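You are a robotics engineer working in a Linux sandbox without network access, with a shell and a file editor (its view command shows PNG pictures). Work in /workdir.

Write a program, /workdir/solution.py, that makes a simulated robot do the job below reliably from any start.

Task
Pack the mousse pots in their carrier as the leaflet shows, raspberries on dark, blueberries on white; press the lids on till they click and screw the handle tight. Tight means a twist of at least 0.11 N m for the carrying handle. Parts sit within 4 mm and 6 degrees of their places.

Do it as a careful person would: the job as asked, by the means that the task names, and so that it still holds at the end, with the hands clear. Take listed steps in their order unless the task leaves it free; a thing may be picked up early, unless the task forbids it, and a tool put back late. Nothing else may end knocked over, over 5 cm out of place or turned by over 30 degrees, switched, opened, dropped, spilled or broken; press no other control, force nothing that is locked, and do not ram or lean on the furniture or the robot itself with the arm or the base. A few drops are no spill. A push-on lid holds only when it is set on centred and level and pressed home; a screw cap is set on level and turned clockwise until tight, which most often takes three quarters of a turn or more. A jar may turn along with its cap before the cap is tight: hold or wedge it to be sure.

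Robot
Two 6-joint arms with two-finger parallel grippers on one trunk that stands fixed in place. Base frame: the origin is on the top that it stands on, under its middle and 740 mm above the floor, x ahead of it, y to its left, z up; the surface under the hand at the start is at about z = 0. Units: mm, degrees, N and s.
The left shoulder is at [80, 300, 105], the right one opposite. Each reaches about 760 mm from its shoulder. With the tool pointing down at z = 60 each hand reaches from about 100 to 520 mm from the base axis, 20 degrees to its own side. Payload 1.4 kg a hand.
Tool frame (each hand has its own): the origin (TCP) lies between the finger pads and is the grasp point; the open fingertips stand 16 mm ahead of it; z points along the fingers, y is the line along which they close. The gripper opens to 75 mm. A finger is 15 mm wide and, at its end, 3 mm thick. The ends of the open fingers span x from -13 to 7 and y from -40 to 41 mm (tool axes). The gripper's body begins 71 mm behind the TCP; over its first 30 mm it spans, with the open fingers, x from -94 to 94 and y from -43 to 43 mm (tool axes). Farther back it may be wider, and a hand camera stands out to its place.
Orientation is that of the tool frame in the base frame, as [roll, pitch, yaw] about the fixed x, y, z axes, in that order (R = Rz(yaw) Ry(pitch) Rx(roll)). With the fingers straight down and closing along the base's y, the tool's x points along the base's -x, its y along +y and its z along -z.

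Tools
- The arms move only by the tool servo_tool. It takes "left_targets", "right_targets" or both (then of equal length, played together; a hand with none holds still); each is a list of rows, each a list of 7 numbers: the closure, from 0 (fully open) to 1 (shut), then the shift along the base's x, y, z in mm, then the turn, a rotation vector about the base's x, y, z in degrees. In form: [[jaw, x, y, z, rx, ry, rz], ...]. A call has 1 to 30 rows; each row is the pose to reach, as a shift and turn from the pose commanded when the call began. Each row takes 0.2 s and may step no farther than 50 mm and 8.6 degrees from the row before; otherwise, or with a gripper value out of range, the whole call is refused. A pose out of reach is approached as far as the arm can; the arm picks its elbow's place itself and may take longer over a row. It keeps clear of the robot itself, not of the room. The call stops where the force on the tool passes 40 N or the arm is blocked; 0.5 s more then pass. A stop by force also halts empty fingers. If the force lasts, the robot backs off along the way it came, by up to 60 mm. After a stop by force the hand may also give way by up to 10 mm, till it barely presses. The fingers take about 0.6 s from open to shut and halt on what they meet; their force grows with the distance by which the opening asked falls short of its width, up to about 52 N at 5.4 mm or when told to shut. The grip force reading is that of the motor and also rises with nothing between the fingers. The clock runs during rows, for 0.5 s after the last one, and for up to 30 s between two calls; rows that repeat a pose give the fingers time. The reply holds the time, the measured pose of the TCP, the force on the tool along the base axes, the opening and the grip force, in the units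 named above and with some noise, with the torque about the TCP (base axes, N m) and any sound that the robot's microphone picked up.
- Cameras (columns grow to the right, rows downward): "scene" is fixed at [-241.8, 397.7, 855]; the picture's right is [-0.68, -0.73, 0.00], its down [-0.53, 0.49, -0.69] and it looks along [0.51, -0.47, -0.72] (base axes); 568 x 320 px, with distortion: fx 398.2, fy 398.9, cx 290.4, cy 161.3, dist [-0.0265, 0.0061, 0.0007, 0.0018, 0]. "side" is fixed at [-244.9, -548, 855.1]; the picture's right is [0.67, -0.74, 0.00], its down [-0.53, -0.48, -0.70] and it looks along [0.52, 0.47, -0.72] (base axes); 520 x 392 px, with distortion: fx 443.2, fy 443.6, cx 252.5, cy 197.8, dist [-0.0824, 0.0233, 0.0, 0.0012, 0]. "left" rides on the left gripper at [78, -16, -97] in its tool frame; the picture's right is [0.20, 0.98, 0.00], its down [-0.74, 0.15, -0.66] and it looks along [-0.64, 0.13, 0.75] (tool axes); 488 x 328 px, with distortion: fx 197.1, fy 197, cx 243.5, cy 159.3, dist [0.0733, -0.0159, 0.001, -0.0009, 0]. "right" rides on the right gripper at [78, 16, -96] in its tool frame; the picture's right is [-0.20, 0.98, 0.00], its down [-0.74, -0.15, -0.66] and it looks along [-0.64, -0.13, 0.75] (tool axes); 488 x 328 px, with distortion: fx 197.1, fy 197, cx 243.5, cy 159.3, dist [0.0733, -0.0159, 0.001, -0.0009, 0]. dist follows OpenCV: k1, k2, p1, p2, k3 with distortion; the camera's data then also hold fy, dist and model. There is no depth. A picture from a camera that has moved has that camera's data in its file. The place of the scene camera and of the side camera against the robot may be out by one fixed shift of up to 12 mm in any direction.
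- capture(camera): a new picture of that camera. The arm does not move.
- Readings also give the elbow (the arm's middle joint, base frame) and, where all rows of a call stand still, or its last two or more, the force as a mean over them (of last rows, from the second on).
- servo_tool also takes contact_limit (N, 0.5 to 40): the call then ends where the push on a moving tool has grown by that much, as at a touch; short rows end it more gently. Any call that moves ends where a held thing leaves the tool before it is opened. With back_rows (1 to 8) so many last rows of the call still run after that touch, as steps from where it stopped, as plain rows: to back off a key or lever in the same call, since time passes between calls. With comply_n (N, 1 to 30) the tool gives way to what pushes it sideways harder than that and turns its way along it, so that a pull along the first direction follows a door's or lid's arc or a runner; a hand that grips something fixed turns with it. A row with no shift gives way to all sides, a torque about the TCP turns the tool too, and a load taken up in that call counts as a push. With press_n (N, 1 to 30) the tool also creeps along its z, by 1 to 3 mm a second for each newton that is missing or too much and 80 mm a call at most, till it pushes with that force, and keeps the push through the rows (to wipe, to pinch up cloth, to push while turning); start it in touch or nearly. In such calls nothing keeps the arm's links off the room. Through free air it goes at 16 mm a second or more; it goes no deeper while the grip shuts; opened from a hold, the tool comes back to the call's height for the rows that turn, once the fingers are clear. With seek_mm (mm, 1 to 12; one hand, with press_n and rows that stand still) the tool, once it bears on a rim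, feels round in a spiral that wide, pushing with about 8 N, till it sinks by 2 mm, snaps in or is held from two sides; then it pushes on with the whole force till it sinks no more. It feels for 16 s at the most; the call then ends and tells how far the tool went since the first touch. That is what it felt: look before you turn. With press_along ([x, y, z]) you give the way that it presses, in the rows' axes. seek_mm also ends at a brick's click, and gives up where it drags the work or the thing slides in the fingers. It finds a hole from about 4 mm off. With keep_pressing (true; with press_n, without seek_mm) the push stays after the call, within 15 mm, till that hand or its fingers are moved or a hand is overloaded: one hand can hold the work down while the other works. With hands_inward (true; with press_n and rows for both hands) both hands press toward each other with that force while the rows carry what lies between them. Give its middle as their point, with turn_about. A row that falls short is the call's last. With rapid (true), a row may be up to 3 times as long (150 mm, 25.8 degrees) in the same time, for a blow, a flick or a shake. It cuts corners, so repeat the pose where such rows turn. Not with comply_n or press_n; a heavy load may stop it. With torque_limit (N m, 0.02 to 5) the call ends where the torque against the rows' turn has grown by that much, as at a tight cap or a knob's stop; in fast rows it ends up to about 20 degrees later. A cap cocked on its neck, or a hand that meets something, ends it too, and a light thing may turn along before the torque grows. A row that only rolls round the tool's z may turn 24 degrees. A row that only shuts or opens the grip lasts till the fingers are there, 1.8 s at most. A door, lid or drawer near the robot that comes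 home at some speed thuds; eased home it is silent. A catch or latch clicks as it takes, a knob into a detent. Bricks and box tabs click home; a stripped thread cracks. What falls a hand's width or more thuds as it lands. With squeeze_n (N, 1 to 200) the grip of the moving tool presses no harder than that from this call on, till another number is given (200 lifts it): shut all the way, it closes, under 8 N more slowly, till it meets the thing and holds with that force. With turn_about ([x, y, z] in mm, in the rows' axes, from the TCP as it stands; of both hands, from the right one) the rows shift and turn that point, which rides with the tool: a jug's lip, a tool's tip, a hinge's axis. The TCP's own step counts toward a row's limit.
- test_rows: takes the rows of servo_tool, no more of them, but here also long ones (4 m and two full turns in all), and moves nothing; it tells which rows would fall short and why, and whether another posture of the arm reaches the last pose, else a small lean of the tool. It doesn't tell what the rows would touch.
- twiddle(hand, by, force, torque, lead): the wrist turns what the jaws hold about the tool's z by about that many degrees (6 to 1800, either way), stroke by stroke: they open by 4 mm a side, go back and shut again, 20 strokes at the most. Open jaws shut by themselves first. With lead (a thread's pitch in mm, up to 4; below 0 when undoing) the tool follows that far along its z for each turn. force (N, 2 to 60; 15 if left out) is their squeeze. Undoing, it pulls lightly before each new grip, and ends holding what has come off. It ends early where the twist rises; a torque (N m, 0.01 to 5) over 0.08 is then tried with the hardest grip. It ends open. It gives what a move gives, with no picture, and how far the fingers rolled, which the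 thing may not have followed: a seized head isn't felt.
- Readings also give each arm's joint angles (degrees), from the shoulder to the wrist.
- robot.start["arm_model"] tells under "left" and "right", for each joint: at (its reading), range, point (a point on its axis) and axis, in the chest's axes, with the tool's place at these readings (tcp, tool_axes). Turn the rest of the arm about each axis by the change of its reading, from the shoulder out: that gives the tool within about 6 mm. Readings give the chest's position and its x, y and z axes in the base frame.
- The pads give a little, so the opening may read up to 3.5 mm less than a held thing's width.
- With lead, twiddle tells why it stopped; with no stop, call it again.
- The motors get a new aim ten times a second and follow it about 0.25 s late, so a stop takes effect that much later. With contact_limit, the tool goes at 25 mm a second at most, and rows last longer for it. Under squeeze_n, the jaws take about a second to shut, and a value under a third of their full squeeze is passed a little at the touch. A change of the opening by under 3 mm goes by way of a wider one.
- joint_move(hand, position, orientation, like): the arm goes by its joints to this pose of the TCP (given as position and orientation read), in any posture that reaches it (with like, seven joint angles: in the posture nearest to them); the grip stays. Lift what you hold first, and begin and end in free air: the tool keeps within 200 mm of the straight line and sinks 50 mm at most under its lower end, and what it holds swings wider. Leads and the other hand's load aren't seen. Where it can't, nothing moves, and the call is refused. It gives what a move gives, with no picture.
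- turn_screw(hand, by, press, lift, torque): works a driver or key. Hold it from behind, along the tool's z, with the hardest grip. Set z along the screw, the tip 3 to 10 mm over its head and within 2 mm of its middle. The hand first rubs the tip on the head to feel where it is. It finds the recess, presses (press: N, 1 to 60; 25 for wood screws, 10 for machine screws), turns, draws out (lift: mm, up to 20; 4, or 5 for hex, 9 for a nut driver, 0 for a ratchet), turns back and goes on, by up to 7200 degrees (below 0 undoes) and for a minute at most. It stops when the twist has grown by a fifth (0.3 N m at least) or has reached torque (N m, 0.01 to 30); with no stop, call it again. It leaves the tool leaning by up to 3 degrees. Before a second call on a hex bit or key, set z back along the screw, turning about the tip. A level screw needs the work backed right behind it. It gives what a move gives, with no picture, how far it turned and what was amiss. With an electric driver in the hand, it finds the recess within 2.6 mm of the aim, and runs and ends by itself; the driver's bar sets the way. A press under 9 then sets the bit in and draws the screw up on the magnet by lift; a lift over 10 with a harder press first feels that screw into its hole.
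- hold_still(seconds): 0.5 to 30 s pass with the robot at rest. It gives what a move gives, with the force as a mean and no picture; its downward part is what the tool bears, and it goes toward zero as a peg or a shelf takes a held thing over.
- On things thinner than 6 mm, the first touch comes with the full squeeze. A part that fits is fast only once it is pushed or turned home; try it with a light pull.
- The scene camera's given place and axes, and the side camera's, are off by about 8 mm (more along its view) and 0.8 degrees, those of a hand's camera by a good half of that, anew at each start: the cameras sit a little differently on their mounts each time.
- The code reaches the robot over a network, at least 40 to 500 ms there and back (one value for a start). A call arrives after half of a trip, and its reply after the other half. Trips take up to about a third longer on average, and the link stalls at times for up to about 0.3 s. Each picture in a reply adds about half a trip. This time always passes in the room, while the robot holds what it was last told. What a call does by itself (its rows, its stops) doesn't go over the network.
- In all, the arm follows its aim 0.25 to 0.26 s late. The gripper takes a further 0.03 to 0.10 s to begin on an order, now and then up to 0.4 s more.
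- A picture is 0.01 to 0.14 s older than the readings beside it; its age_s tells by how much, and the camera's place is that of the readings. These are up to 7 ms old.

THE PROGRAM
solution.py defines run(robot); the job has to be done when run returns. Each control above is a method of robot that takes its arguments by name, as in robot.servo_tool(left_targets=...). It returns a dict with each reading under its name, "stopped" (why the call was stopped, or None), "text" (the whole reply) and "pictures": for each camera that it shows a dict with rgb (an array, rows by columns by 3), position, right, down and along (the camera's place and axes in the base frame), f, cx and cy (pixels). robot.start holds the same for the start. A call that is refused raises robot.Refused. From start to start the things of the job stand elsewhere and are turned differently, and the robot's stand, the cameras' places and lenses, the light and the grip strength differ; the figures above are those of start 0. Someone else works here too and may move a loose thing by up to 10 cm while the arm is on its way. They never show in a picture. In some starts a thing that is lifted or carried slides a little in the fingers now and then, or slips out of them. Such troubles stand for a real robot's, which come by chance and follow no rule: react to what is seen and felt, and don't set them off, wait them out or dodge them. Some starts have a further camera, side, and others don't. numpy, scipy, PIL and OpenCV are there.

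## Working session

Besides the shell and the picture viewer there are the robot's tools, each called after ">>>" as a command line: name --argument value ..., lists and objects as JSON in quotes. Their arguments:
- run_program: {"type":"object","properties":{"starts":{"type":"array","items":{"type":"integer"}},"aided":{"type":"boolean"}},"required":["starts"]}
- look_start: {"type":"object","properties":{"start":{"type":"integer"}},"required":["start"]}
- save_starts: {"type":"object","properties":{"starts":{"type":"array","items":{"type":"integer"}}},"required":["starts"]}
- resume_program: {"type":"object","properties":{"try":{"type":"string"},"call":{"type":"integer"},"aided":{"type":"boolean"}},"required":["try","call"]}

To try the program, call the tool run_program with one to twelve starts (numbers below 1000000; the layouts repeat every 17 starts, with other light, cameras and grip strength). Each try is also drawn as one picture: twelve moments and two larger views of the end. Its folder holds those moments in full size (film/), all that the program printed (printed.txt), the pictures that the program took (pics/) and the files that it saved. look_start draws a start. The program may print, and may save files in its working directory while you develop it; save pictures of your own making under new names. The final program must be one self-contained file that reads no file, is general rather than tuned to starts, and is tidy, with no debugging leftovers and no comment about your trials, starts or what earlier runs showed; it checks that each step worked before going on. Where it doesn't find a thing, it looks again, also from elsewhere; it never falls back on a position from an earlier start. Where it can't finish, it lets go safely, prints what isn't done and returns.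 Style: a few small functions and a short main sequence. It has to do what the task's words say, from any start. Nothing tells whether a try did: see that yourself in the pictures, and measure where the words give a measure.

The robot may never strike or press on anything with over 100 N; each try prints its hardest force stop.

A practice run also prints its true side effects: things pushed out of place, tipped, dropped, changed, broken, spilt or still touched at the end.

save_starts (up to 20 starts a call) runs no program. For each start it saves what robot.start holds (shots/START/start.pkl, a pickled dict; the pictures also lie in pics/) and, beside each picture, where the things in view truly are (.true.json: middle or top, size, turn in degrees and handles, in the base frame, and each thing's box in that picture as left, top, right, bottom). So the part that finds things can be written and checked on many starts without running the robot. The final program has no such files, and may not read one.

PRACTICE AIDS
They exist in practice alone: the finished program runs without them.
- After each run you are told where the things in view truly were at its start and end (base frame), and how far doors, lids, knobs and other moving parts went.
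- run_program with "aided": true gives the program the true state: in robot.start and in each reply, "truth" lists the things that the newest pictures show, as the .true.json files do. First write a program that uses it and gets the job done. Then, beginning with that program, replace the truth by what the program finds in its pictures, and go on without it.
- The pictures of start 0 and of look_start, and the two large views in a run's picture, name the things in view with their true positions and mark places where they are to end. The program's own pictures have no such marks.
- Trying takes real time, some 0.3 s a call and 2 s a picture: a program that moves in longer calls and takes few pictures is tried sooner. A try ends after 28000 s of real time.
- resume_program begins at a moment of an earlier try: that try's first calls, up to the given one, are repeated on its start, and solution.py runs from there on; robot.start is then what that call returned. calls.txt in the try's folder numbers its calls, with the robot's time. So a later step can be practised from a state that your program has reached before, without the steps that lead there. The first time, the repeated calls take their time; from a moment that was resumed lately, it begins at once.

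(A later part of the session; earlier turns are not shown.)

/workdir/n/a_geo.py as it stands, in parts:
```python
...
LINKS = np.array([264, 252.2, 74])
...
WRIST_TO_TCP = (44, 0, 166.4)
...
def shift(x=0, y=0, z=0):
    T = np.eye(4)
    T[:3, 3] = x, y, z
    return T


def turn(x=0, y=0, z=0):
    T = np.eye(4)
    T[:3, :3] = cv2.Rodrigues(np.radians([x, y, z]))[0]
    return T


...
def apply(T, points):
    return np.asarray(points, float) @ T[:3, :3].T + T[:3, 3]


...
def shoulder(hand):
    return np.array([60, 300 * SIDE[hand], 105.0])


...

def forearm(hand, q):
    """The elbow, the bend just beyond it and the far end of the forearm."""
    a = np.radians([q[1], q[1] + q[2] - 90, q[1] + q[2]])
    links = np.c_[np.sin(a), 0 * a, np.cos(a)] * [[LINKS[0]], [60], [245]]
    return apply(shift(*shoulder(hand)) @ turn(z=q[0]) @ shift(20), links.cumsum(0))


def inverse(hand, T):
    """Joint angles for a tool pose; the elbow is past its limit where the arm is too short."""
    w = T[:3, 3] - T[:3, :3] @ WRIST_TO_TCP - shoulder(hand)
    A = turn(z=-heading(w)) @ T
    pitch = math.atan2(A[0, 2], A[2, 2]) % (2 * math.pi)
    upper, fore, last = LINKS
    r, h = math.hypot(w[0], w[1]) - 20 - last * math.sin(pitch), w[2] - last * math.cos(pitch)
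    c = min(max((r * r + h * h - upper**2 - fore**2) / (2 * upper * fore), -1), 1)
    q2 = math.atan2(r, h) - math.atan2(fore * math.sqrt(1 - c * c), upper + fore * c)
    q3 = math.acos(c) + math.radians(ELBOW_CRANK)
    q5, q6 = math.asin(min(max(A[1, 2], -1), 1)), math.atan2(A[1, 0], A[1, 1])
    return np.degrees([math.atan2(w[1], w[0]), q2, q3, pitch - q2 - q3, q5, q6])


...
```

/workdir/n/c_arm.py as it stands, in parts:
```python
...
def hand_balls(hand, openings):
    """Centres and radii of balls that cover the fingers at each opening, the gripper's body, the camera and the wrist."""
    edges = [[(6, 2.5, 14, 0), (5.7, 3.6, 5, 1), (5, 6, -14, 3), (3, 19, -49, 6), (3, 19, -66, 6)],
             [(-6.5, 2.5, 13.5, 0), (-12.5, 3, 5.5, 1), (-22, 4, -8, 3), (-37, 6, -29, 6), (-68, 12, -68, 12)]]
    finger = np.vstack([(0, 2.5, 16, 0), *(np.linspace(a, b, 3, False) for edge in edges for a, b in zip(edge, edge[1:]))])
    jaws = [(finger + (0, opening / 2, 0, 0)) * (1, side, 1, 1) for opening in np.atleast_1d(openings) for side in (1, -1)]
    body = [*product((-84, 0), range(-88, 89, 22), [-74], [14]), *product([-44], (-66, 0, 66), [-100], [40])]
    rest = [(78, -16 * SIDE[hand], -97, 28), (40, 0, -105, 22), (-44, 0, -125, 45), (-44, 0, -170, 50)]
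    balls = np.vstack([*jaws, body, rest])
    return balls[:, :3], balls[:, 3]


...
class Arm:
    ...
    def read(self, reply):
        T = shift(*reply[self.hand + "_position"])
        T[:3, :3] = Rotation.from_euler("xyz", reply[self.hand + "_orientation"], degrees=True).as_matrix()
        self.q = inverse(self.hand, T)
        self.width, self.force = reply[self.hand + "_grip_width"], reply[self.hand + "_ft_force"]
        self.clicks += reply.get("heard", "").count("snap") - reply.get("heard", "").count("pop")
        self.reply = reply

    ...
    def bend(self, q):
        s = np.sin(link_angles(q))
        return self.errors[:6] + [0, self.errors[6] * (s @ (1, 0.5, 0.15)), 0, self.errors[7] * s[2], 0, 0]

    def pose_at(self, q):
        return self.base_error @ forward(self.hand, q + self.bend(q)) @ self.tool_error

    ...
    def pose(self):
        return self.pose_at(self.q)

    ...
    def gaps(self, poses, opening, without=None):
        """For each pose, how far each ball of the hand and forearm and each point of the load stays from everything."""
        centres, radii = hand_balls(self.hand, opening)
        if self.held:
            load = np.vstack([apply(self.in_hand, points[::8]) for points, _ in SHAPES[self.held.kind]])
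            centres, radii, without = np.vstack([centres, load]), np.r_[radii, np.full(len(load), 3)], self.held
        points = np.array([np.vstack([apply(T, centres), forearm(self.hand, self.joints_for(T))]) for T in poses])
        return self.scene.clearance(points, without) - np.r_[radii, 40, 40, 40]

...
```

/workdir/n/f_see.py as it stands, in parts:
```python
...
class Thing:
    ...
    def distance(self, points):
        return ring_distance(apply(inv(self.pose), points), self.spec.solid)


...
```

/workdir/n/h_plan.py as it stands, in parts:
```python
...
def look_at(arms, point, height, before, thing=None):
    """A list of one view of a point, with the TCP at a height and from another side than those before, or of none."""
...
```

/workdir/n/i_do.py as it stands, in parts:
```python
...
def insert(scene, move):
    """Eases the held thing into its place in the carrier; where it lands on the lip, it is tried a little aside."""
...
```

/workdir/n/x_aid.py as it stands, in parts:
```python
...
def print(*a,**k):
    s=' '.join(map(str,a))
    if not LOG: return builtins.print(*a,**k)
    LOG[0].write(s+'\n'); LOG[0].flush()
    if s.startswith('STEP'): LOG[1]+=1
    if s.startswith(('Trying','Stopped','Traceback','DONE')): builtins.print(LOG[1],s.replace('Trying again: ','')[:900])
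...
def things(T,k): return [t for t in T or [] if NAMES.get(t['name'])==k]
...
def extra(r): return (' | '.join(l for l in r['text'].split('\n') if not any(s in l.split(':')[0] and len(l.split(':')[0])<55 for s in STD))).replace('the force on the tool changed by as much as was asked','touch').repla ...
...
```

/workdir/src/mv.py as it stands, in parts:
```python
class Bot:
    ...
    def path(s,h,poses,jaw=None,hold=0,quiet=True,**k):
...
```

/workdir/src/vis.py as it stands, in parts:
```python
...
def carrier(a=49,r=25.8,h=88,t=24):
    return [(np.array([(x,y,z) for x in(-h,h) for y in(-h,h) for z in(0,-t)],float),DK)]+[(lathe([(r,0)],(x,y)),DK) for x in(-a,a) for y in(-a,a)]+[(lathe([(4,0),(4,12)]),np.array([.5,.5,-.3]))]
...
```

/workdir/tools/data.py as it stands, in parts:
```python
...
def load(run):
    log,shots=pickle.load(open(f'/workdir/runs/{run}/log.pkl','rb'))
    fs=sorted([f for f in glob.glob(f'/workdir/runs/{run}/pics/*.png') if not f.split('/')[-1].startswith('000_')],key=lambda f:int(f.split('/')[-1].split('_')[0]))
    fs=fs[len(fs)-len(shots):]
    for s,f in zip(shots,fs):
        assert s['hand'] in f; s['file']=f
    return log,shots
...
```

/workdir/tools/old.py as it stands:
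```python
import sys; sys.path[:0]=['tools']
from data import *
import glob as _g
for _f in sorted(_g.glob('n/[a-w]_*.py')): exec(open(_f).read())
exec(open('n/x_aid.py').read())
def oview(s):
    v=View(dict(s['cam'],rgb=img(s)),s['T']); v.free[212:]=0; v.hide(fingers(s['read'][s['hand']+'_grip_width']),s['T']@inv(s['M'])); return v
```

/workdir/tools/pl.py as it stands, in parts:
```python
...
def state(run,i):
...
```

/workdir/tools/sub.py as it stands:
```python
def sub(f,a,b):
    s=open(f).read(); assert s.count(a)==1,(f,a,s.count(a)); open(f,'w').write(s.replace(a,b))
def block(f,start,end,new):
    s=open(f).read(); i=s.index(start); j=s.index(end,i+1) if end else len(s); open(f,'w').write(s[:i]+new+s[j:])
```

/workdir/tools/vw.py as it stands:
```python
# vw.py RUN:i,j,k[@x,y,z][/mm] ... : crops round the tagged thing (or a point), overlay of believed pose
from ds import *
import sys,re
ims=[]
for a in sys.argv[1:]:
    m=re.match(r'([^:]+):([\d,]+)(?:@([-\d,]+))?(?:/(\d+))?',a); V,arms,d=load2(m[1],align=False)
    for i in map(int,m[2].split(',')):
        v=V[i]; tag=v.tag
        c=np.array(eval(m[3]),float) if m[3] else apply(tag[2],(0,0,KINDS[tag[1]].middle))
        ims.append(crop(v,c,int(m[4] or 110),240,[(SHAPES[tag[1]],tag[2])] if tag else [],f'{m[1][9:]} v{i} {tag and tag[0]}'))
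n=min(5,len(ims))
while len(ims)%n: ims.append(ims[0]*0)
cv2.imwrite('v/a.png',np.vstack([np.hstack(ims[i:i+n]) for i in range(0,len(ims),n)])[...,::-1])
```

View /workdir/runs/030_start103/film.png

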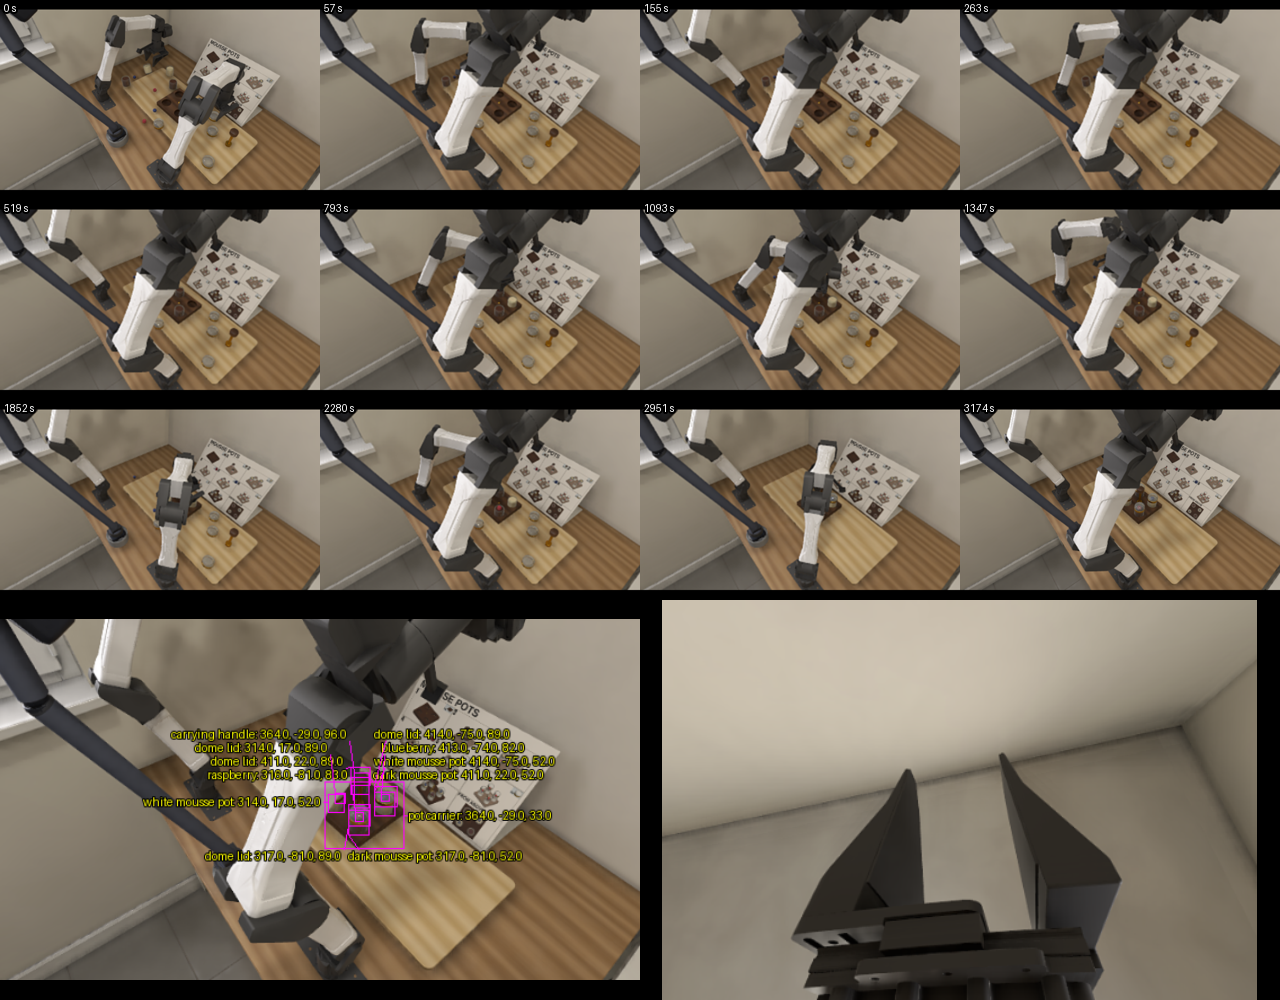

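```bash
cd /workdir; export OMP_NUM_THREADS=1 OPENBLAS_NUM_THREADS=1; ./cl 030_start104 1343 1349 2>&1 | cut -c1-200 | head -8; cat > /tmp/t.py <<'E'
import sys; sys.path.insert(0,'tools')
from pl import *
import old
sc,arms=state('030_start104',134)
_fr=old.first_reached
def fr(arms,poses,costs):
    print(np.isfinite(costs).sum(1), np.min(costs,1)); return None,None
old.first_reached=fr
for h in (220,200,180,260): look_at(arms,sc.carrier[:3,3],h,[])
print(sc.carrier[:3,3])
E
python3 /tmp/t.py; grep -n "seat\|off " runs/030_start103/log.txt | tail -8 | cut -c1-100
```

```text
1343 test_rows
1344 l 5r [-1.9 1.2 115.] t1813.3 p[275.5 338.9 173.2] q[-14.5 -6.1 105.3 85.9 20.4 55.] F[0.7 0. -0.2] w19.6
1345 l 20r [-59.6 -279.1 13.8] t1818.1 p[217.1 60.4 190.4] q[-58.7 -32.7 125.9 35.2 4.9 -5.8] F[1.5 0.2 0.7] w19.6
1346 l 4r [0.4 -0.2 -104.1] t1820.2 p[217. 58.7 88.3] q[-59.2 -31.7 148.7 11.5 5.6 -6.2] F[-0.3 -0.5 0.3] w0.0 heard: thud | stopped in row 4 (left hand): the held thing left the tool; the commanded p
Traceback (most recent call last):
  File "/workdir/./cl", line 9, in <module>
    name,k,r=C[n]
             ~^^^
[16  0] [9.15  inf]
[20 11] [8.6 7.3]
[21 36] [8.11 6.38]
[10  0] [10.56   inf]
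[ 235.74 -223.     39.  ]
385:  v195 seat [314.1  16.9  82.3] T0.0 s0.88 
388:    off 1.3 
410:  v205 seat [414.8 -74.1  82.4] T0.0 s0.89 
411:  v206 seat [414.8 -74.1  82.4] T0.0 s0.89 
412:  v207 seat [414.8 -74.1  82.4] T0.0 s0.89 
415:    off 0.6 
512:  v237 seat [365.8 -29.8 100.3] T0.0 s0.64 
515:    off 1.4 
```

```bash
cd /workdir; HIDE="carrier s\| round \|  ! #\| grip \|gripped" W=130 ./lg 030_start113 13; HIDE="carrier s\| round \|  ! #\| grip \|gripped" W=130 ./lg 030_start102 13
```

```text
STEP handle [0. 0.] 874
 v132 seen [ 334.8 -364.2 32.2] T88.0 s0.68 
 plan right cost 15.3 lean 70 room 22 inset 0,0 goal [ 450. -323. 15.] tip 0 n 186 [-30. 35. 85. 75. 18. 19.] [ -6. -12. 144. -20.
 v133 hover [ 333.9 -365.1 32.3] T88.0 s0.78 
 #931 t1286 entry [ 0.2 0.1 -0.8 0. 0. -0.1] F [-0.2, 0.0, -0.4] w 56.0 c 4
Trying again: the handle slipped out of the fingers.
 v145 seen [ 345.1 -360. 32. ] T88.0 s0.66 
 plan right cost 16.5 lean 70 room 22 inset 0,0 goal [ 464. -323. 15.] tip 0 n 194 [-28. 36. 83. 75. 18. 20.] [ -6. -8. 142. -21. 
 v146 hover [ 343.8 -360.3 32.2] T88.0 s0.76 
 #1062 t1417 entry [ 0.6 0.2 -0.2 -0. 0.1 -0. ] F [0.7, 0.8, 0.0] w 56.0 c 4
 #1064 t1420 PUSH [-0.1 0. 1.3 0.1 0.1 -0. ] F [2.0, -2.6, 4.7] w 56.0 c 4
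Trying again: the handle slipped out of the fingers.
 v159 seen [ 400.4 -322.2 31.9] T88.0 s0.64 
 plan right cost 9.1 lean -40 room 22 inset 0,0 goal [213. -70. 43.] tip 0 n 14 [ 6. -16. 150. 3. -19. 31.] [ 24. -6. 121. 67. 43.
 v160 hover [ 401.5 -322.4 33.1] T88.0 s0.55 
 #1151 t1543 entry [ 1.1 0. 1.3 0.1 -0.3 -0. ] F [0.2, 0.5, -0.9] w 56.6 c 4
 v163 held 0.38/0.18 [ -0.3 -0.1 4.6 -0. -10.1 0. ] [214.3 -69.8 145.8] T0.1 s0.55 
 local s0.00 [213.36 -69.41 43.27] 
 #1165 t1564 entry [-0.7 -0.1 0.2 -0.1 0.3 -0. ] F [0.0, -0.5, 0.3] w 34.7 c 4
 #1166 t1565 lip [-0.4 1.9 2.9 0.4 0.4 0. ] F [2.1, -0.1, -0.2] w 34.7 c 4
 #1167 t1566 down [ 0.1 1.2 1. 0.5 0.1 -0.2] F [1.5, -0.6, 1.9] w 34.7 c 4
 v164 seat [212.7 -68.8 100. ] T0.0 s-0.02 
 local s0.00 [213.13 -68.24 43.37] 
 off 0.7 
Trying again: the handle is off its place.
 v166 seen [215.5 -66.2 96.3] T0.0 s0.80 
 plan right cost 10.3 lean 20 room 22 inset 0,0 goal [ 367. -203. 15.] tip 0 n 6 [ 51. -2. 101. 73. 20. -62.] [ 17. 4. 102. 57. -0
 v167 hover [212.1 -67.8 96.5] T0.0 s0.55 
 #1189 t1597 entry [ 0.5 0. -0.5 0.1 -0. 0.1] F [0.1, 0.8, 0.8] w 56.2 c 4
 #1199 t1614 entry [-0.5 -0.2 -0.3 -0. 0.3 -0.2] F [0.6, 0.1, -0.5] w 34.5 c 4
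 #1200 t1615 set [-0.8 0.2 -0.5 0. 0.2 -0.1] F [1.2, 0.6, 0.5] w 34.5 c 4
 v169 seen [ 365.4 -201.6 72.3] T0.0 s0.87 
 plan right cost 1.5 lean 20 room 22 inset 0,0 goal [212. -68. 43.] tip 0 n 6 [ 19. 10. 94. 72. -16. 68.] [ 54. -7. 105. 63. 2. -1
 v170 hover [ 365.2 -201.6 72.5] T0.0 s0.76 
 #1214 t1631 entry [ 0.6 0.1 -0.3 -0.1 -0.1 -0. ] F [0.4, -0.8, -0.7] w 56.6 c 4
 v173 held 0.70/0.70 [ 0. 0.3 0.7 0. -0.5 0. ] [211. -67.9 147.4] T0.6 s0.76 
 local s0.92 [212.64 -69.99 42.82] 
 #1230 t1654 entry [-0.1 -0.6 -0.3 -0.1 -0.1 0.1] F [-0.4, -0.3, -0.7] w 34.5 c 4
 #1231 t1655 lip [-1.6 -1.3 1.2 -0.4 0.3 0.2] F [0.8, -1.2, 2.3] w 34.5 c 4
 #1232 t1656 down [-0.4 -0.2 1.2 0.5 -0.3 0. ] F [0.1, 0.3, 1.8] w 34.5 c 4
 v174 seat [212.4 -70.9 100.4] T0.0 s0.62 
 local s0.00 [213.21 -69.52 42.81] 
 off 1.6 
STEP handle [0. 0.] 1035
 v146 seen [ 353.1 -340.7 32.2] T88.0 s0.66 
 plan right cost 9.5 lean -40 room 22 inset 0,0 goal [ 220. -113. 43.] tip 0 n 83 [-16. -33. 159. 9. 14. -11.] [ 12. -11. 125. 72.
 v147 hover [ 352.8 -340.4 32.8] T88.0 s0.55 
 #1082 t1278 entry [ 0.5 -0.3 -0.1 -0.1 0.1 0. ] F [-0.4, -0.9, 0.2] w 56.8 c 4
 v150 held 0.36/0.28 [ 0.1 -0.1 1.1 -0. -6.9 0. ] [ 221.1 -112.2 143.4] T0.5 s0.55 
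 local s0.00 [ 220.31 -112.95 43.37] 
 #1099 t1300 entry [ 0.2 -0.1 -0.5 -0. 0. -0.1] F [1.4, 1.0, -0.7] w 34.5 c 4
 #1100 t1301 lip [ 0.5 1.6 2.9 0.4 -0.2 0. ] F [-0.2, 0.5, -0.3] w 34.5 c 4
 #1101 t1302 down [ 0.8 1.3 0.2 0.4 -0.1 0.2] F [-0.7, -2.6, 4.6] w 34.5 c 4
 v151 seat [ 219.8 -112.4 100. ] T0.0 s0.17 
 local s0.00 [ 219.66 -112.26 43.38] 
 off 0.2 
Trying again: the handle is off its place.
 v153 seen [ 221.8 -112.2 96.1] T0.0 s0.62 
 plan right cost 7.7 lean 20 room 22 inset 0,0 goal [ 383. -218. 15.] tip 0 n 6 [ 50. -12. 110. 67. -10. 38.] [ 13. 5. 100. 56. 1.
 v154 hover [ 221. -112.9 96.2] T0.0 s0.52 
 #1126 t1331 entry [-0.1 -0.4 -0.7 -0.2 0. 0. ] F [0.2, -0.2, -1.0] w 56.2 c 4
 #1140 t1349 entry [-0. 0.5 -0.3 0.1 -0. 0.1] F [0.6, -0.2, -0.3] w 34.5 c 4
 #1141 t1350 set [ 0.7 -0.1 1. -0. -0.2 0. ] F [0.4, -0.8, -0.2] w 34.5 c 4
 v156 seen [ 382.7 -217.6 72.1] T0.0 s0.83 
 plan right cost 0.5 lean 20 room 22 inset 0,0 goal [ 220. -113. 43.] tip 0 n 3 [ 12. 6. 100. 57. 8. -17.] [ 47. -14. 111. 64. 2. 
 v157 hover [ 382.8 -217.9 72.5] T0.0 s0.76 
 #1156 t1363 entry [-0.3 0.5 0.1 -0.1 -0.1 0.3] F [2.0, 0.9, 1.1] w 56.2 c 4
 v160 held 0.68/0.66 [-0.4 -0. 0.7 -0. -0.4 -0. ] [ 217.4 -113.2 147. ] T0.5 s0.76 
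 local s0.93 [ 219.5 -114.75 42.83] 
 #1172 t1381 entry [ 0.3 -0.6 -0. -0. -0.2 -0.1] F [0.0, -0.3, 0.0] w 34.2 c 4
 #1173 t1383 lip [ 0. -0.1 1.1 -0.2 0.1 0. ] F [-0.4, 1.1, -2.0] w 34.5 c 4
 #1174 t1384 down [ 0.6 0.6 1.1 0.3 -0.3 0.3] F [-0.4, 1.2, 1.7] w 34.2 c 4
 v161 seat [ 219.4 -114.3 100.4] T0.0 s0.66 
 local s0.00 [ 219.98 -113.45 42.87] 
 off 1.1 
```

```bash
cd /workdir; HIDE="carrier s\| round \|  ! #\| grip \|gripped\|entry" W=130 ./lg 030_start107 13; grep -h "left the tool" runs/030*/log.txt | cut -c1-60
```

```text
STEP handle [0. 0.] 1154
 v157 seen [490.9 58.6 72.4] T0.0 s0.90 
 plan left cost 6.3 lean 35 room 22 inset 0,0 goal [229. 226. 43.] tip 0 n 2 [-28. 31. 71. 48. -1. -0.] [-22. -39. 129. 60. 1. -3.
 v158 hover [488.3 57.7 72.8] T0.0 s0.84 
 v161 held 0.69/0.69 [ 0.1 -0. 0.6 0. 0.3 0. ] [226.7 228.6 147.6] T0.1 s0.84 
 local s0.00 [229.41 224.49 43.38] 
 #1197 t1659 MISS [ 1.4 0.4 8.8 -0.5 -1.4 0.1] F [0.8, 0.4, -1.3] w 34.6 c 4
 v162 held 0.70/0.70 [-0. -0.1 0.1 0. 0.4 0. ] [229.5 224.3 144. ] T0.5 s0.84 
 local s0.00 [228.93 224.64 43.33] 
 #1207 t1670 MISS [ 2. -1.1 8.5 -0.3 -1.2 -0.3] F [-0.2, 1.3, -0.8] w 34.6 c 4
 v163 held 0.70/0.70 [ 0.1 0.1 0.2 0. 0.3 -0. ] [230.4 223.6 143.8] T0.4 s0.84 
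 local s0.00 [229.57 225.12 43.44] 
 #1214 t1678 MISS [ 0.5 -0.1 8.7 -0.4 -1.2 -0.1] F [0.6, 0.3, 0.3] w 34.6 c 4
 v164 held 0.69/0.68 [ 0.1 -0.1 0.1 -0. 0.8 -0. ] [229.1 224.8 142.5] T1.0 s0.84 
 local s0.00 [229.3 224.74 43.48] 
 #1221 t1685 MISS [ 1.7 -0.4 8.8 -0.6 -1.2 0.2] F [0.1, -1.0, -0.3] w 34.6 c 4
 v165 held 0.69/0.68 [ 0.2 -0.2 0.1 -0. 0.3 -0. ] [231.9 224.9 142.9] T0.1 s0.84 
 local s0.00 [229.24 224.49 43.54] 
 #1228 t1693 MISS [ 0.9 -0.7 8.8 -0.6 -1.2 -0.1] F [0.5, -0.3, -0.1] w 34.6 c 4
 v166 held 0.70/0.69 [ 0.2 0. 0.1 0. 0.3 -0. ] [229.4 223.9 144.5] T0.2 s0.84 
 local s0.00 [229.57 225.11 43.6 ] 
 #1236 t1702 MISS [ 2.6 -1.9 9.2 -0.9 -1.5 -0.1] F [-0.3, -0.9, -0.8] w 34.6 c 4
 v167 held 0.68/0.66 [ 0.2 -0.3 0.1 -0. 1.1 -0. ] [229.8 224.9 142.6] T1.2 s0.84 
 local s0.00 [229.51 224.98 43.57] 
 #1243 t1710 MISS [ 0. -0.9 8.6 -0.5 -1. 0.2] F [0.1, 1.2, 0.9] w 34.6 c 4
 v168 held 0.69/0.69 [ 0.1 -0.1 0.2 0. 0.3 -0. ] [231.3 225.1 144.3] T0.2 s0.84 
 local s0.00 [229.42 224.51 43.64] 
 #1250 t1717 MISS [ 0.6 0.1 8.1 -0.4 -1.1 0.4] F [-0.5, 0.6, 0.7] w 34.6 c 4
Trying again: the handle doesn't go into its place.
 #1261 t1733 set [ 0.4 -0.5 2.7 -0.1 -0.1 -0.2] F [1.3, -0.1, -0.2] w 34.6 c 4
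 v171 seen [483.2 61.3 72.4] T0.0 s0.85 
 plan left cost 6.0 lean 30 room 22 inset 0,0 goal [227. 227. 43.] tip 0 n 3 [-29. 35. 63. 58. 4. -9.] [-21. -34. 126. 63. 1. -3.]
 v172 hover [482.5 58.8 72.8] T0.0 s0.69 
 v175 held 0.70/0.70 [-0.2 0.1 0.4 0.1 -0. -0. ] [223.8 228.7 148.2] T0.2 s0.69 
 local s0.00 [229.65 224.46 43.18] 
 #1320 t1822 MISS [ 2.7 0.3 9.2 -0.4 -1.5 0.2] F [1.1, 1.0, -0.7] w 34.3 c 4
 v176 held 0.72/0.72 [-0.2 0. 0. 0.1 -0.1 -0. ] [232.4 223.7 145.7] T0.3 s0.69 
 local s0.00 [229.36 225.03 43.14] 
 #1330 t1833 MISS [ 1.1 -0.2 9.1 -0.7 -1.2 0.2] F [-0.4, -0.3, -1.3] w 34.3 c 4
 v177 held 0.71/0.71 [-0.1 -0.3 0.1 0. 0. -0. ] [230.4 226. 144. ] T0.2 s0.69 
 local s0.00 [229.49 225.37 43.17] 
 #1341 t1845 MISS [ 1.6 -1.1 8.8 -0.5 -1.1 -0.2] F [0.2, 0.3, -0.7] w 34.3 c 4
 v178 held 0.71/0.71 [-0.1 -0. 0. 0. -0.1 -0. ] [230.5 225.9 145.8] T0.2 s0.69 
 local s0.00 [229.44 225.07 43.07] 
 #1352 t1858 MISS [ 1.1 0. 9.3 -0.5 -1.3 0.1] F [-0.2, 0.0, -0.3] w 34.3 c 4
 v179 held 0.72/0.72 [-0. 0.1 0.1 0. 0.2 -0. ] [229.3 226.3 144.2] T0.2 s0.69 
 local s0.00 [229.09 224.68 43.25] 
 #1358 t1864 lip [-0.6 0.3 3.7 -0.1 -0.2 0.1] F [-0.1, 0.0, 0.2] w 34.3 c 4
 #1359 t1865 down [ 0.3 0.5 0.6 -0.1 -0.2 0.2] F [0.0, 2.1, 3.6] w 34.3 c 4
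 v180 seat [227.4 225.5 100.5] T0.0 s0.70 
 local s0.00 [229.35 224.57 43.3 ] 
 off 2.1 
  ! #1346 heard: thud | stopped in row 4 (left hand): the he
  ! #941 stopped in row 5 (right hand): the held thing left 
  ! #1072 stopped in row 16 (right hand): the held thing lef
  ! #667 stopped in row 4 (right hand): the held thing left 
```

```bash
cd /workdir; export OMP_NUM_THREADS=1 OPENBLAS_NUM_THREADS=1; rm -f v/a.png; python3 tools/vw.py 030_start113:134,147,163,164,166/200 030_start102:150,151,153/200 030_start107:161,175/200; grep -n "  ! #" runs/030_start102/log.txt | grep -v touch | cut -c1-120; grep -n STEP runs/030_start102/log.txt | tr '\n' ' '; ./cl 030_start113 934 941 | cut -c1-170; ./cl 030_start113 1066 1072 | cut -c1-170
```

```text
81:  ! #349 the right forearm leant on something, up to 8 N
83:  ! #350 the right forearm leant on something, up to 18 N
84:  ! #351 the right forearm leant on something, up to 17 N
86:  ! #352 the right forearm leant on something, up to 8 N
90:  ! #355 the right forearm leant on something, up to 13 N
92:  ! #356 the right forearm leant on something, up to 22 N
93:  ! #357 the right forearm leant on something, up to 21 N
95:  ! #358 the right forearm leant on something, up to 13 N
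96:  ! #359 the right forearm leant on something, up to 9 N
100:  ! #361 the right forearm leant on something, up to 17 N
103:  ! #363 the right forearm leant on something, up to 14 N
104:  ! #364 the right forearm leant on something, up to 13 N
106:  ! #365 the right forearm leant on something, up to 5 N
274:  ! #903 heard: snap
293:  ! #940 heard: snap
314:  ! #988 heard: snap
335:  ! #1031 heard: snap
4:STEP dark pot [ 49. -49.] 111 22:STEP dark pot [-49.  49.] 147 42:STEP white pot [49. 49.] 189 63:STEP white pot [-49. -49.] 240 122:STEP raspberry [ 49. -49.] 388 149:STEP raspberry [-49.  49.] 498 204:STEP blueberry [49. 49.] 657 231:STEP blueberry [-49. -49.] 741 258:STEP lid [49. 49.] 864 277:STEP lid [-49. -49.] 907 297:STEP lid [ 49. -49.] 945 319:STEP lid [-49.  49.] 994 338:STEP handle [0. 0.] 1035 388:STEP screw 934 r 2r [-0.7 0.9 -3.] t1290.4 p[363.3 -400. 41.9] q[-29.9 34.7 85.4 75. 17.9 18.5] F[0.4 -1.8 3.8] w56.0
935 r 2r [0. 0.8 -0.5] t1291.4 p[363.3 -399.5 41.8] q[-29.7 34.6 85.5 74.9 17.7 18.7] F[1.8 -1.8 4.3] w56.0
936 r 2r [-0.7 0.9 0.1] t1292.5 p[362.9 -399.1 41.9] q[-29.7 34.6 85.5 75. 17.8 18.4] F[-0.5 -1.3 3.6] w56.0
937 r 2r [0.4 0.4 -0.9] t1293.5 p[363. -398.9 41.8] q[-29.7 34.6 85.5 75. 17.7 18.8] F[0.4 -2.5 3.1] w56.0
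938 r 3r [0. 0. 0.] [45] t1295.4 p[362.4 -398.4 40.4] q[-29.7 35. 85.5 75.2 17.9 18.8] F[0.7 -0.7 3.] w34.2
940 capture
941 r 5r [-4.7 -8. 51.7] t1299.1 p[356.7 -399.9 80.1] q[-30.3 32.8 80.1 83.7 17.8 17.6] F[0.4 -0.6 0.] w0.0 stopped in row 5 (right hand): the held thing left the tool; t
1066 r 3r [0. 0. 0.] [45] t1423.4 p[373.6 -396.8 44.7] q[-28.8 36.3 82.2 76.5 18.2 20.1] F[-1.2 1.5 -0.4] w34.3
1068 capture
1069 r 5r [-6.1 -5.5 50.2] t1426.5 p[370.4 -402.3 85.8] q[-29.7 34.4 75.7 85. 17.9 19.1] F[0.5 0.7 -1.2] w34.3
1070 test_rows
1071 r 5r [-6.4 5.8 86.7] t1428.8 p[364.1 -398.9 175.1] q[-29.5 16.5 76.4 84. 17.4 19.] F[1.5 -2. 0.5] w34.3
1072 r 20r [99.5 75.1 72.2] t1432.5 p[451.5 -348.4 215.4] q[-11.3 -8.8 106.2 29.6 9.7 1.4] F[-0.1 -0.1 -0.9] w0.0 stopped in row 16 (right hand): the held thing left the 
```

View /workdir/v/a.png

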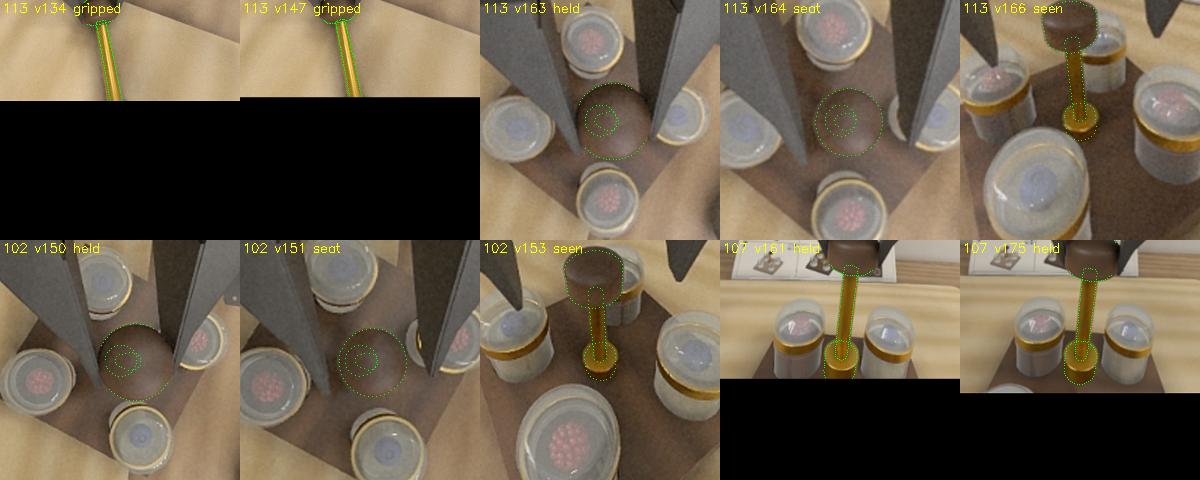

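```bash
cd /workdir; export OMP_NUM_THREADS=1 OPENBLAS_NUM_THREADS=1; grep -c "leant" runs/0{26,28,29,30}*/log.txt | grep -v ":0"; sed -n 63,121p runs/030_start102/log.txt | grep -v "carrier s\|  ! " | sed 's/  */ /g' | cut -c1-160; ./cl 030_start102 346 351 | cut -c1-190
```

```text
runs/026_start14/log.txt:9
runs/028_start65/log.txt:9
runs/030_start102/log.txt:14
STEP white pot [-49. -49.] 240
 v43 seen [116.7 149. 25.6] T88.0 s0.85 
 v44 seen [116.5 148.5 25.5] T88.0 s0.82 
 v45 seen [116.9 149.6 26.3] T88.0 s0.83 
 v46 seen [117.1 150. 26.4] T88.0 s0.77 
 v47 seen [117.1 150. 26.4] T88.0 s0.77 
 mouth [[0.85 0.91 0.65 0.84]
 [0.6 0.62 0.43 0.45]]
 plan right cost 12.3 lean -45 room 22 inset 0,0 goal [ 247. -180. 23.] tip 0 n 505 [ 95. 28. 97. 42. -42. 100.] [ -4. 15. 124. 71. 39. 50.]
 v48 hover [118.2 151. 27.9] T88.0 s0.67 
 #328 t399 entry [ 0.2 0.4 0. -0. -0. -0.2] F [-1.2, -0.2, -0.3] w 74.5 c 0
 #334 t406 PUSH [-0.6 -0.6 1.3 -0.2 -0. 0.2] F [-1.5, -2.0, 5.9] w 74.5 c 0
 #335 t407 round [-1.2 -0.1 2.9 0.2 0. -0.1] F [-0.3, -0.5, -0.3] w 74.5 c 0
 #336 t409 grip [-1.5 3.1 4.6 1.5 0.2 -0.2] F [0.0, 0.7, 0.4] w 52.0 c 0
 v49 gripped [118.3 155.2 29.6] T88.0 s0.67 
 v51 held 0.94/0.88 [-1.5 -0.4 -2.8 -0. 9.3 -0. ] [ 246.4 -178.9 97.2] T0.6 s0.67 
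 local s0.00 [ 246.38 -177.52 24.05] 
 #349 t426 entry [17.9 -1.6 3.7 -0.5 -5.3 -0.4] F [-0.3, 1.0, 0.8] w 52.0 c 0
 #351 t428 MISS [28.5 -0. 19.3 0.3 -8. -0.6] F [-0.3, -0.3, 0.1] w 52.0 c 0
 v52 held 0.93/0.87 [-1.8 -0.6 -2.4 -0. 9.6 -0. ] [ 242.5 -176. 95.1] T1.2 s0.67 
 local s0.00 [ 245.87 -177.65 24. ] 
 #355 t432 entry [18.5 -1.5 4.4 -0.3 -5.2 -0.2] F [1.2, 0.6, 1.2] w 52.0 c 0
 #357 t435 MISS [26.9 -1.5 18.9 -0.1 -7.4 -0.4] F [-0.8, 0.7, 1.1] w 52.0 c 0
 v53 held 0.94/0.87 [-1.5 -0.5 -2.7 -0. 9.1 -0. ] [ 240.8 -177.1 93.7] T1.2 s0.67 
 local s0.00 [ 245.23 -177.67 24.09] 
 #361 t438 entry [15.6 -1.8 3.1 -0.4 -4.3 -0.2] F [-0.4, 1.3, 2.3] w 52.0 c 0
 #364 t443 MISS [24.2 0.3 18.4 0.5 -6.1 -0.8] F [0.3, 0.7, 1.0] w 52.0 c 0
 v54 held 0.93/0.87 [-1.9 -1.2 -1.9 -0. 10.2 -0. ] [ 241.1 -179.7 89.7] T1.8 s0.67 
 local s0.00 [ 246.49 -177.33 24.06] 
 #373 t452 entry [-1.2 0.2 -0.7 0.2 0.6 0.2] F [-0.3, -0.1, -1.8] w 52.0 c 0
 #375 t454 MISS [-5.4 5.6 17.2 1.5 2.3 -1. ] F [0.4, -1.2, -0.2] w 52.0 c 0
 v55 held 0.94/0.88 [-1.5 -0.4 -2.7 -0. 9.1 -0. ] [ 245.9 -176.1 97.2] T0.3 s0.67 
 local s0.00 [ 246.69 -178.41 23.76] 
 #381 t460 entry [-0.4 -0. -0.5 0.1 -0. 0.1] F [-0.5, 0.1, -1.1] w 52.0 c 0
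 #382 t461 lip [ 3.1 1.6 7.9 0.6 -0.2 -0.6] F [-0.2, 0.1, -1.5] w 52.0 c 0
 #384 t463 down [ 3.4 1.1 3.1 0.7 -0.6 -0.5] F [0.6, -0.2, 0.2] w 52.0 c 0
 v56 seat [ 245.1 -178.5 52.4] T0.0 s0.93 
 local s0.00 [ 246.45 -178.18 23.74] 
 off 1.3 
346 r 6r [19.4 -0.2 -78.3] t423.1 p[251.3 -183.1 120.2] q[-4.7 8.7 118.5 81.2 39.6 50.6] F[-0.9 -0.7 -1.6] w52.0
348 capture
349 r 3r [-2.3 2.4 -26.5] t425.8 p[264.5 -182.9 98.9] q[-4.6 9.4 120.7 72.8 39.9 51.9] F[-0.3 1. 0.8] w52.0 the right forearm leant on something, up to 8 N
350 r 6r [-12.7 0.7 -14.7] [8] t427.6 p[269.4 -182.4 92.2] q[-4.7 10.3 121.2 70.2 40.5 51.3] F[-0.3 -0.5 3.9] w52.0 the right forearm leant on something, up to 18 N
351 r 1r [20.9 -1.5 10.1] t428.3 p[272.7 -182. 94.7] q[-4.7 9.8 120.8 69.8 40.9 51.5] F[-0.3 -0.3 0.1] w52.0 the right forearm leant on something, up to 17 N
```

```bash
cd /workdir; export OMP_NUM_THREADS=1 OPENBLAS_NUM_THREADS=1; cat > tools/p3.py <<'E'
# leant events: nearest thing in wrist frames
from pl import *
for run in sys.argv[1:]:
    C=pickle.load(open(f'runs/{run}/calls.pkl','rb')); d=pickle.load(open(f'runs/{run}/data.pkl','rb'))
    for n in range(1,len(C)):
        name,k,r=C[n]
        if 'leant' in r['text'] and name=='servo_tool':
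            i=max(j for j,v in enumerate(d['views']) if v['n']<n); sc,arms=state(run,i); h=list(k)[0][:-8]; a=[a for a in arms if a.hand==h][0]; a.clicks=0; a.read(r)
            q=a.q+a.bend(a.q); W=a.pose@shift(*-np.array(WRIST_TO_TCP)); L5=W@turn(z=-q[5]); L4=L5@turn(x=q[4])
            H=sc.things[-1]; top=apply(H.pose,(0,0,105)); g=a.gaps([a.pose],a.width)[0]
            print(run[4:],n,h[0],extra(r)[4:18],extra(r)[-5:],'q',a.q.round()[3:],'W',W[:3,3].round(),'knob L5',apply(inv(L5),top).round(),'L4',apply(inv(L4),top).round(),'gaps',g[-7:].round())
E
python3 tools/p3.py 030_start102 028_start65 026_start14 | sed 's/  */ /g; s/\. / /g; s/\.\]/]/g'
```

```text
start102 349 r right forearm o 8 N q [73 40 52] W [ 316 -316 186] knob L5 [-79 -12 41] L4 [-79 15 40] gaps [ 64 53 14 23 196 247 85]
start102 350 r right forearm 18 N q [70 41 51] W [ 319 -316 179] knob L5 [-73 -10 38] L4 [-73 16 36] gaps [ 57 47 9 16 196 246 79]
start102 351 r right forearm 17 N q [70 41 51] W [ 320 -316 182] knob L5 [-72 -14 41] L4 [-72 16 41] gaps [ 60 50 8 18 196 247 83]
start102 352 r right forearm o 8 N q [81 40 52] W [ 309 -314 196] knob L5 [-93 -11 37] L4 [-93 14 36] gaps [ 81 68 29 34 196 248 91]
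start102 355 r right forearm 13 N q [73 40 52] W [ 317 -316 186] knob L5 [-78 -13 40] L4 [-78 15 39] gaps [ 67 58 14 22 196 247 85]
start102 356 r right forearm 22 N q [71 40 51] W [ 318 -316 178] knob L5 [-74 -9 36] L4 [-74 15 34] gaps [ 59 51 9 16 196 246 78]
start102 357 r right forearm 21 N q [70 40 52] W [ 319 -316 182] knob L5 [-73 -13 41] L4 [-73 16 40] gaps [ 62 54 9 18 196 247 83]
start102 358 r right forearm 13 N q [81 40 51] W [ 308 -315 195] knob L5 [-94 -10 36] L4 [-94 15 35] gaps [ 82 70 30 34 196 248 91]
start102 361 r right forearm 17 N q [74 40 51] W [ 315 -317 184] knob L5 [-79 -9 39] L4 [-79 17 36] gaps [ 67 58 15 22 196 247 83]
start102 362 r right forearm touch q [70 40 51] W [ 320 -317 184] knob L5 [-73 -13 43] L4 [-73 17 42] gaps [ 64 56 9 19 196 247 84]
start102 363 r right forearm 14 N q [71 41 51] W [ 318 -318 178] knob L5 [-73 -8 37] L4 [-73 17 33] gaps [ 63 54 9 15 196 246 78]
start102 364 r right forearm 13 N q [71 41 51] W [ 319 -318 179] knob L5 [-73 -8 38] L4 [-73 18 35] gaps [ 63 55 9 16 196 247 79]
start102 365 r right forearm o 5 N q [81 39 52] W [ 310 -315 193] knob L5 [-92 -8 36] L4 [-92 15 33] gaps [ 79 68 27 32 196 247 88]
start65 276 l left forearm l o 9 N q [ 58 44 -100] W [ 27 100 180] knob L5 [-300 116 152] L4 [-300 188 37] gaps [ 19 48 39 23 157 188 31]
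start65 277 l left forearm l o 7 N q [ 58 44 -100] W [ 27 100 180] knob L5 [-300 116 153] L4 [-300 189 37] gaps [ 18 48 39 23 156 188 31]
start65 278 l left forearm l o 7 N q [ 58 44 -100] W [ 27 100 179] knob L5 [-300 116 152] L4 [-300 188 36] gaps [ 18 48 39 23 157 188 31]
start65 279 l left forearm l o 7 N q [ 58 44 -100] W [ 27 100 179] knob L5 [-300 117 153] L4 [-300 189 37] gaps [ 18 49 39 23 156 188 31]
start65 280 l left forearm l o 7 N q [ 58 44 -99] W [ 27 100 180] knob L5 [-300 116 152] L4 [-300 188 37] gaps [ 18 49 39 23 157 188 31]
start65 281 l left forearm l o 7 N q [ 58 44 -100] W [ 27 100 180] knob L5 [-300 116 152] L4 [-300 188 37] gaps [ 18 49 39 23 157 188 31]
start65 282 l left forearm l o 8 N q [ 58 44 -100] W [ 27 100 179] knob L5 [-300 116 152] L4 [-300 188 36] gaps [ 17 49 39 23 157 188 31]
start65 285 l left forearm l o 8 N q [ 68 44 -99] W [ 27 100 220] knob L5 [-304 86 182] L4 [-304 186 79] gaps [ 28 48 39 23 144 167 31]
start14 318 l left forearm l o 8 N q [ 57 44 -99] W [ 28 99 181] knob L5 [-300 108 156] L4 [-300 185 44] gaps [ 20 45 38 22 156 187 31]
start14 319 l left forearm l 10 N q [ 57 44 -100] W [ 28 99 181] knob L5 [-300 109 156] L4 [-300 185 44] gaps [ 19 45 38 22 156 187 32]
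start14 320 l left forearm l 10 N q [ 57 44 -99] W [ 28 99 181] knob L5 [-301 108 155] L4 [-301 184 43] gaps [ 19 46 39 22 156 187 32]
start14 321 l left forearm l 12 N q [ 57 44 -100] W [ 28 99 181] knob L5 [-300 108 154] L4 [-300 184 42] gaps [ 19 46 39 22 156 187 31]
start14 322 l left forearm l 12 N q [ 57 44 -99] W [ 28 99 180] knob L5 [-301 109 154] L4 [-301 184 43] gaps [ 19 47 39 22 156 187 32]
start14 323 l left forearm l 15 N q [ 57 44 -100] W [ 28 99 180] knob L5 [-301 110 154] L4 [-301 184 42] gaps [ 19 46 39 23 156 187 32]
start14 324 l left forearm l 14 N q [ 57 44 -100] W [ 28 99 180] knob L5 [-301 109 153] L4 [-301 183 42] gaps [ 19 46 39 22 156 187 32]
start14 327 l left forearm l 14 N q [ 69 44 -99] W [ 24 101 217] knob L5 [-305 104 175] L4 [-305 193 62] gaps [ 36 54 39 23 147 170 28]
```

View /workdir/runs/030_start102/film.png

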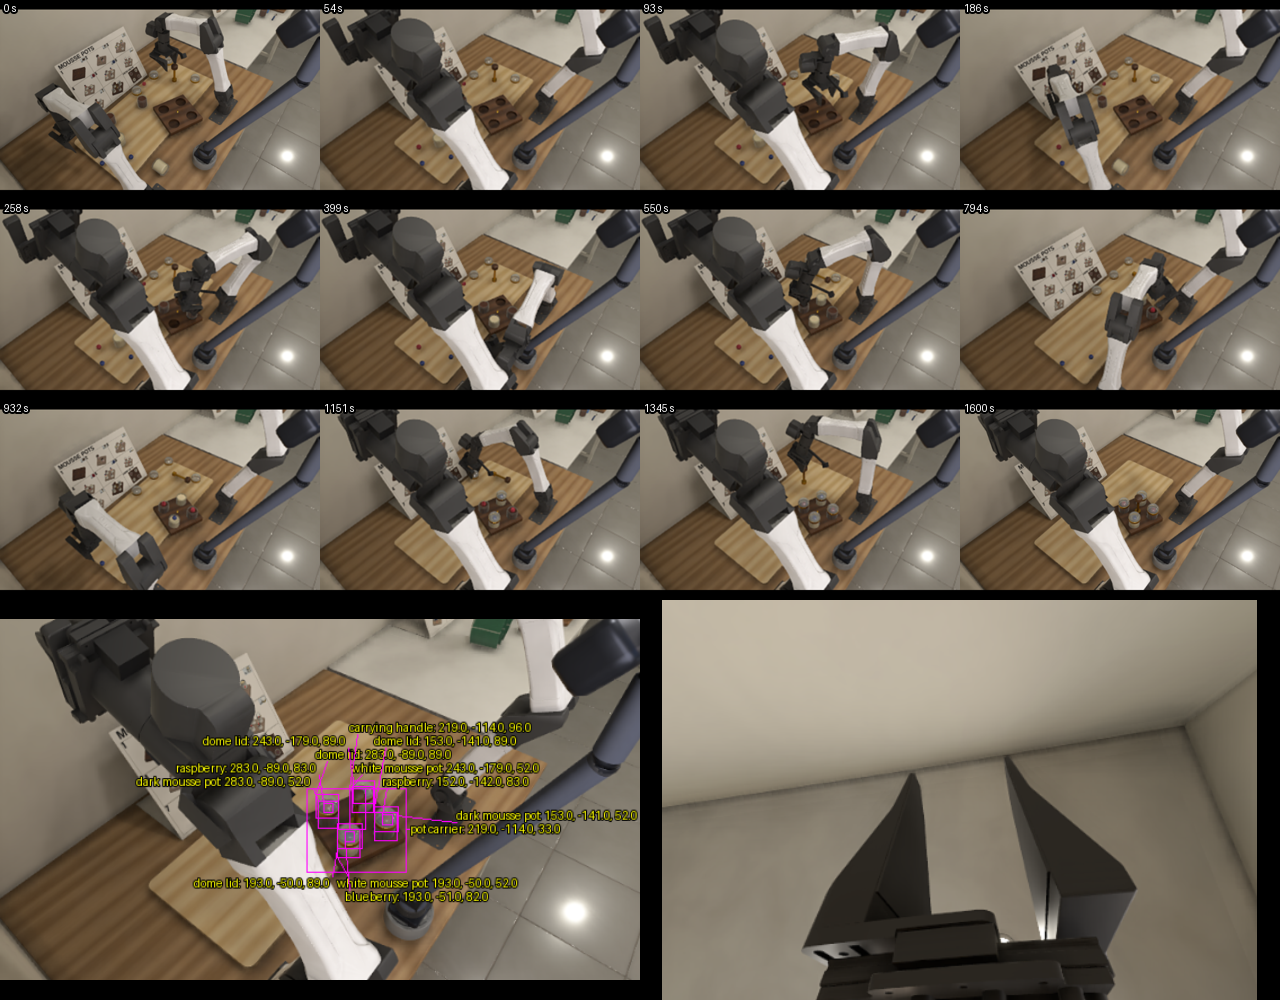

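```bash
cd /workdir; export OMP_NUM_THREADS=1 OPENBLAS_NUM_THREADS=1; cat > /tmp/e.py <<'E'
import sys; sys.path.insert(0,'tools')
from sub import *
block('n/a_geo.py','def forearm(','def inverse(','''def forearm(hand, q):
    """The elbow, the bend just beyond it, the far end of the forearm, the wrist and the motor that juts out there."""
    a = np.radians([q[1], q[1] + q[2] - 90, q[1] + q[2], sum(q[1:4]), sum(q[1:4]) - 90])
    links = np.c_[np.sin(a), 0 * a, np.cos(a)] * np.c_[[LINKS[0], 60, 245, LINKS[2], 45]]
    return apply(shift(*shoulder(hand)) @ turn(z=q[0]) @ shift(20), links.cumsum(0))


''')
sub('n/c_arm.py',', (-44, 0, -125, 45), (-44, 0, -170, 50)]',', (-44, 0, -125, 45)]')
sub('n/c_arm.py','np.r_[radii, 40, 40, 40]','np.r_[radii, 40, 40, 40, 50, 48]')
E
python3 /tmp/e.py; cat > tools/p4.py <<'E'
# least gap of arm balls to the standing handle / pole along all logged rows
from pl import *
for run in sys.argv[1:]:
    C=pickle.load(open(f'runs/{run}/calls.pkl','rb')); d=pickle.load(open(f'runs/{run}/data.pkl','rb'))
    i0=min(j for j,v in enumerate(d['views']) if v['state']); sc,arms=state(run,i0); H=sc.things[-1]; out=[]; last=None
    end=min([v['n'] for v in d['views'] if v['tag'] and v['tag'][1]=='handle']+[len(C)])
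    for n in range(1,end):
        name,k,r=C[n]
        if name=='servo_tool' and last:
            h=list(k)[0][:-8]; a=[a for a in arms if a.hand==h][0]; a.clicks=0; a.read(last); q0=a.q; a.read(r)
            c,rad=hand_balls(h,a.width); rad=np.r_[rad,40,40,40,50,48]
            P=np.array([np.vstack([apply(a.pose_at(q),c),forearm(h,q)]) for q in np.linspace(q0,a.q,12)])
            g=(H.distance(P)-rad).min(0)
            if g.min()<3: out.append((round(g.min()),int(g.argmin()-len(g)),n,round(r['time_s'])))
        if name in('servo_tool','hold_still'): last=r
    keep=[o for o in out if o==min(p for p in out if abs(p[2]-o[2])<25)]
    print(run,keep)
E
python3 tools/p4.py $(cd runs; ls -d 030* 028*)
```

```text
028_start53 []
028_start55 []
028_start57 []
028_start60 []
028_start62 []
028_start65 [(2, -8, 1008, 1242)]
028_start66 []
030_start102 [(-34, -1, 383, 462), (2, -8, 971, 1152)]
030_start103 []
030_start104 []
030_start107 [(1, -21, 921, 1279)]
030_start109 []
030_start110 []
030_start113 []
030_start115 []
030_start117 []
```

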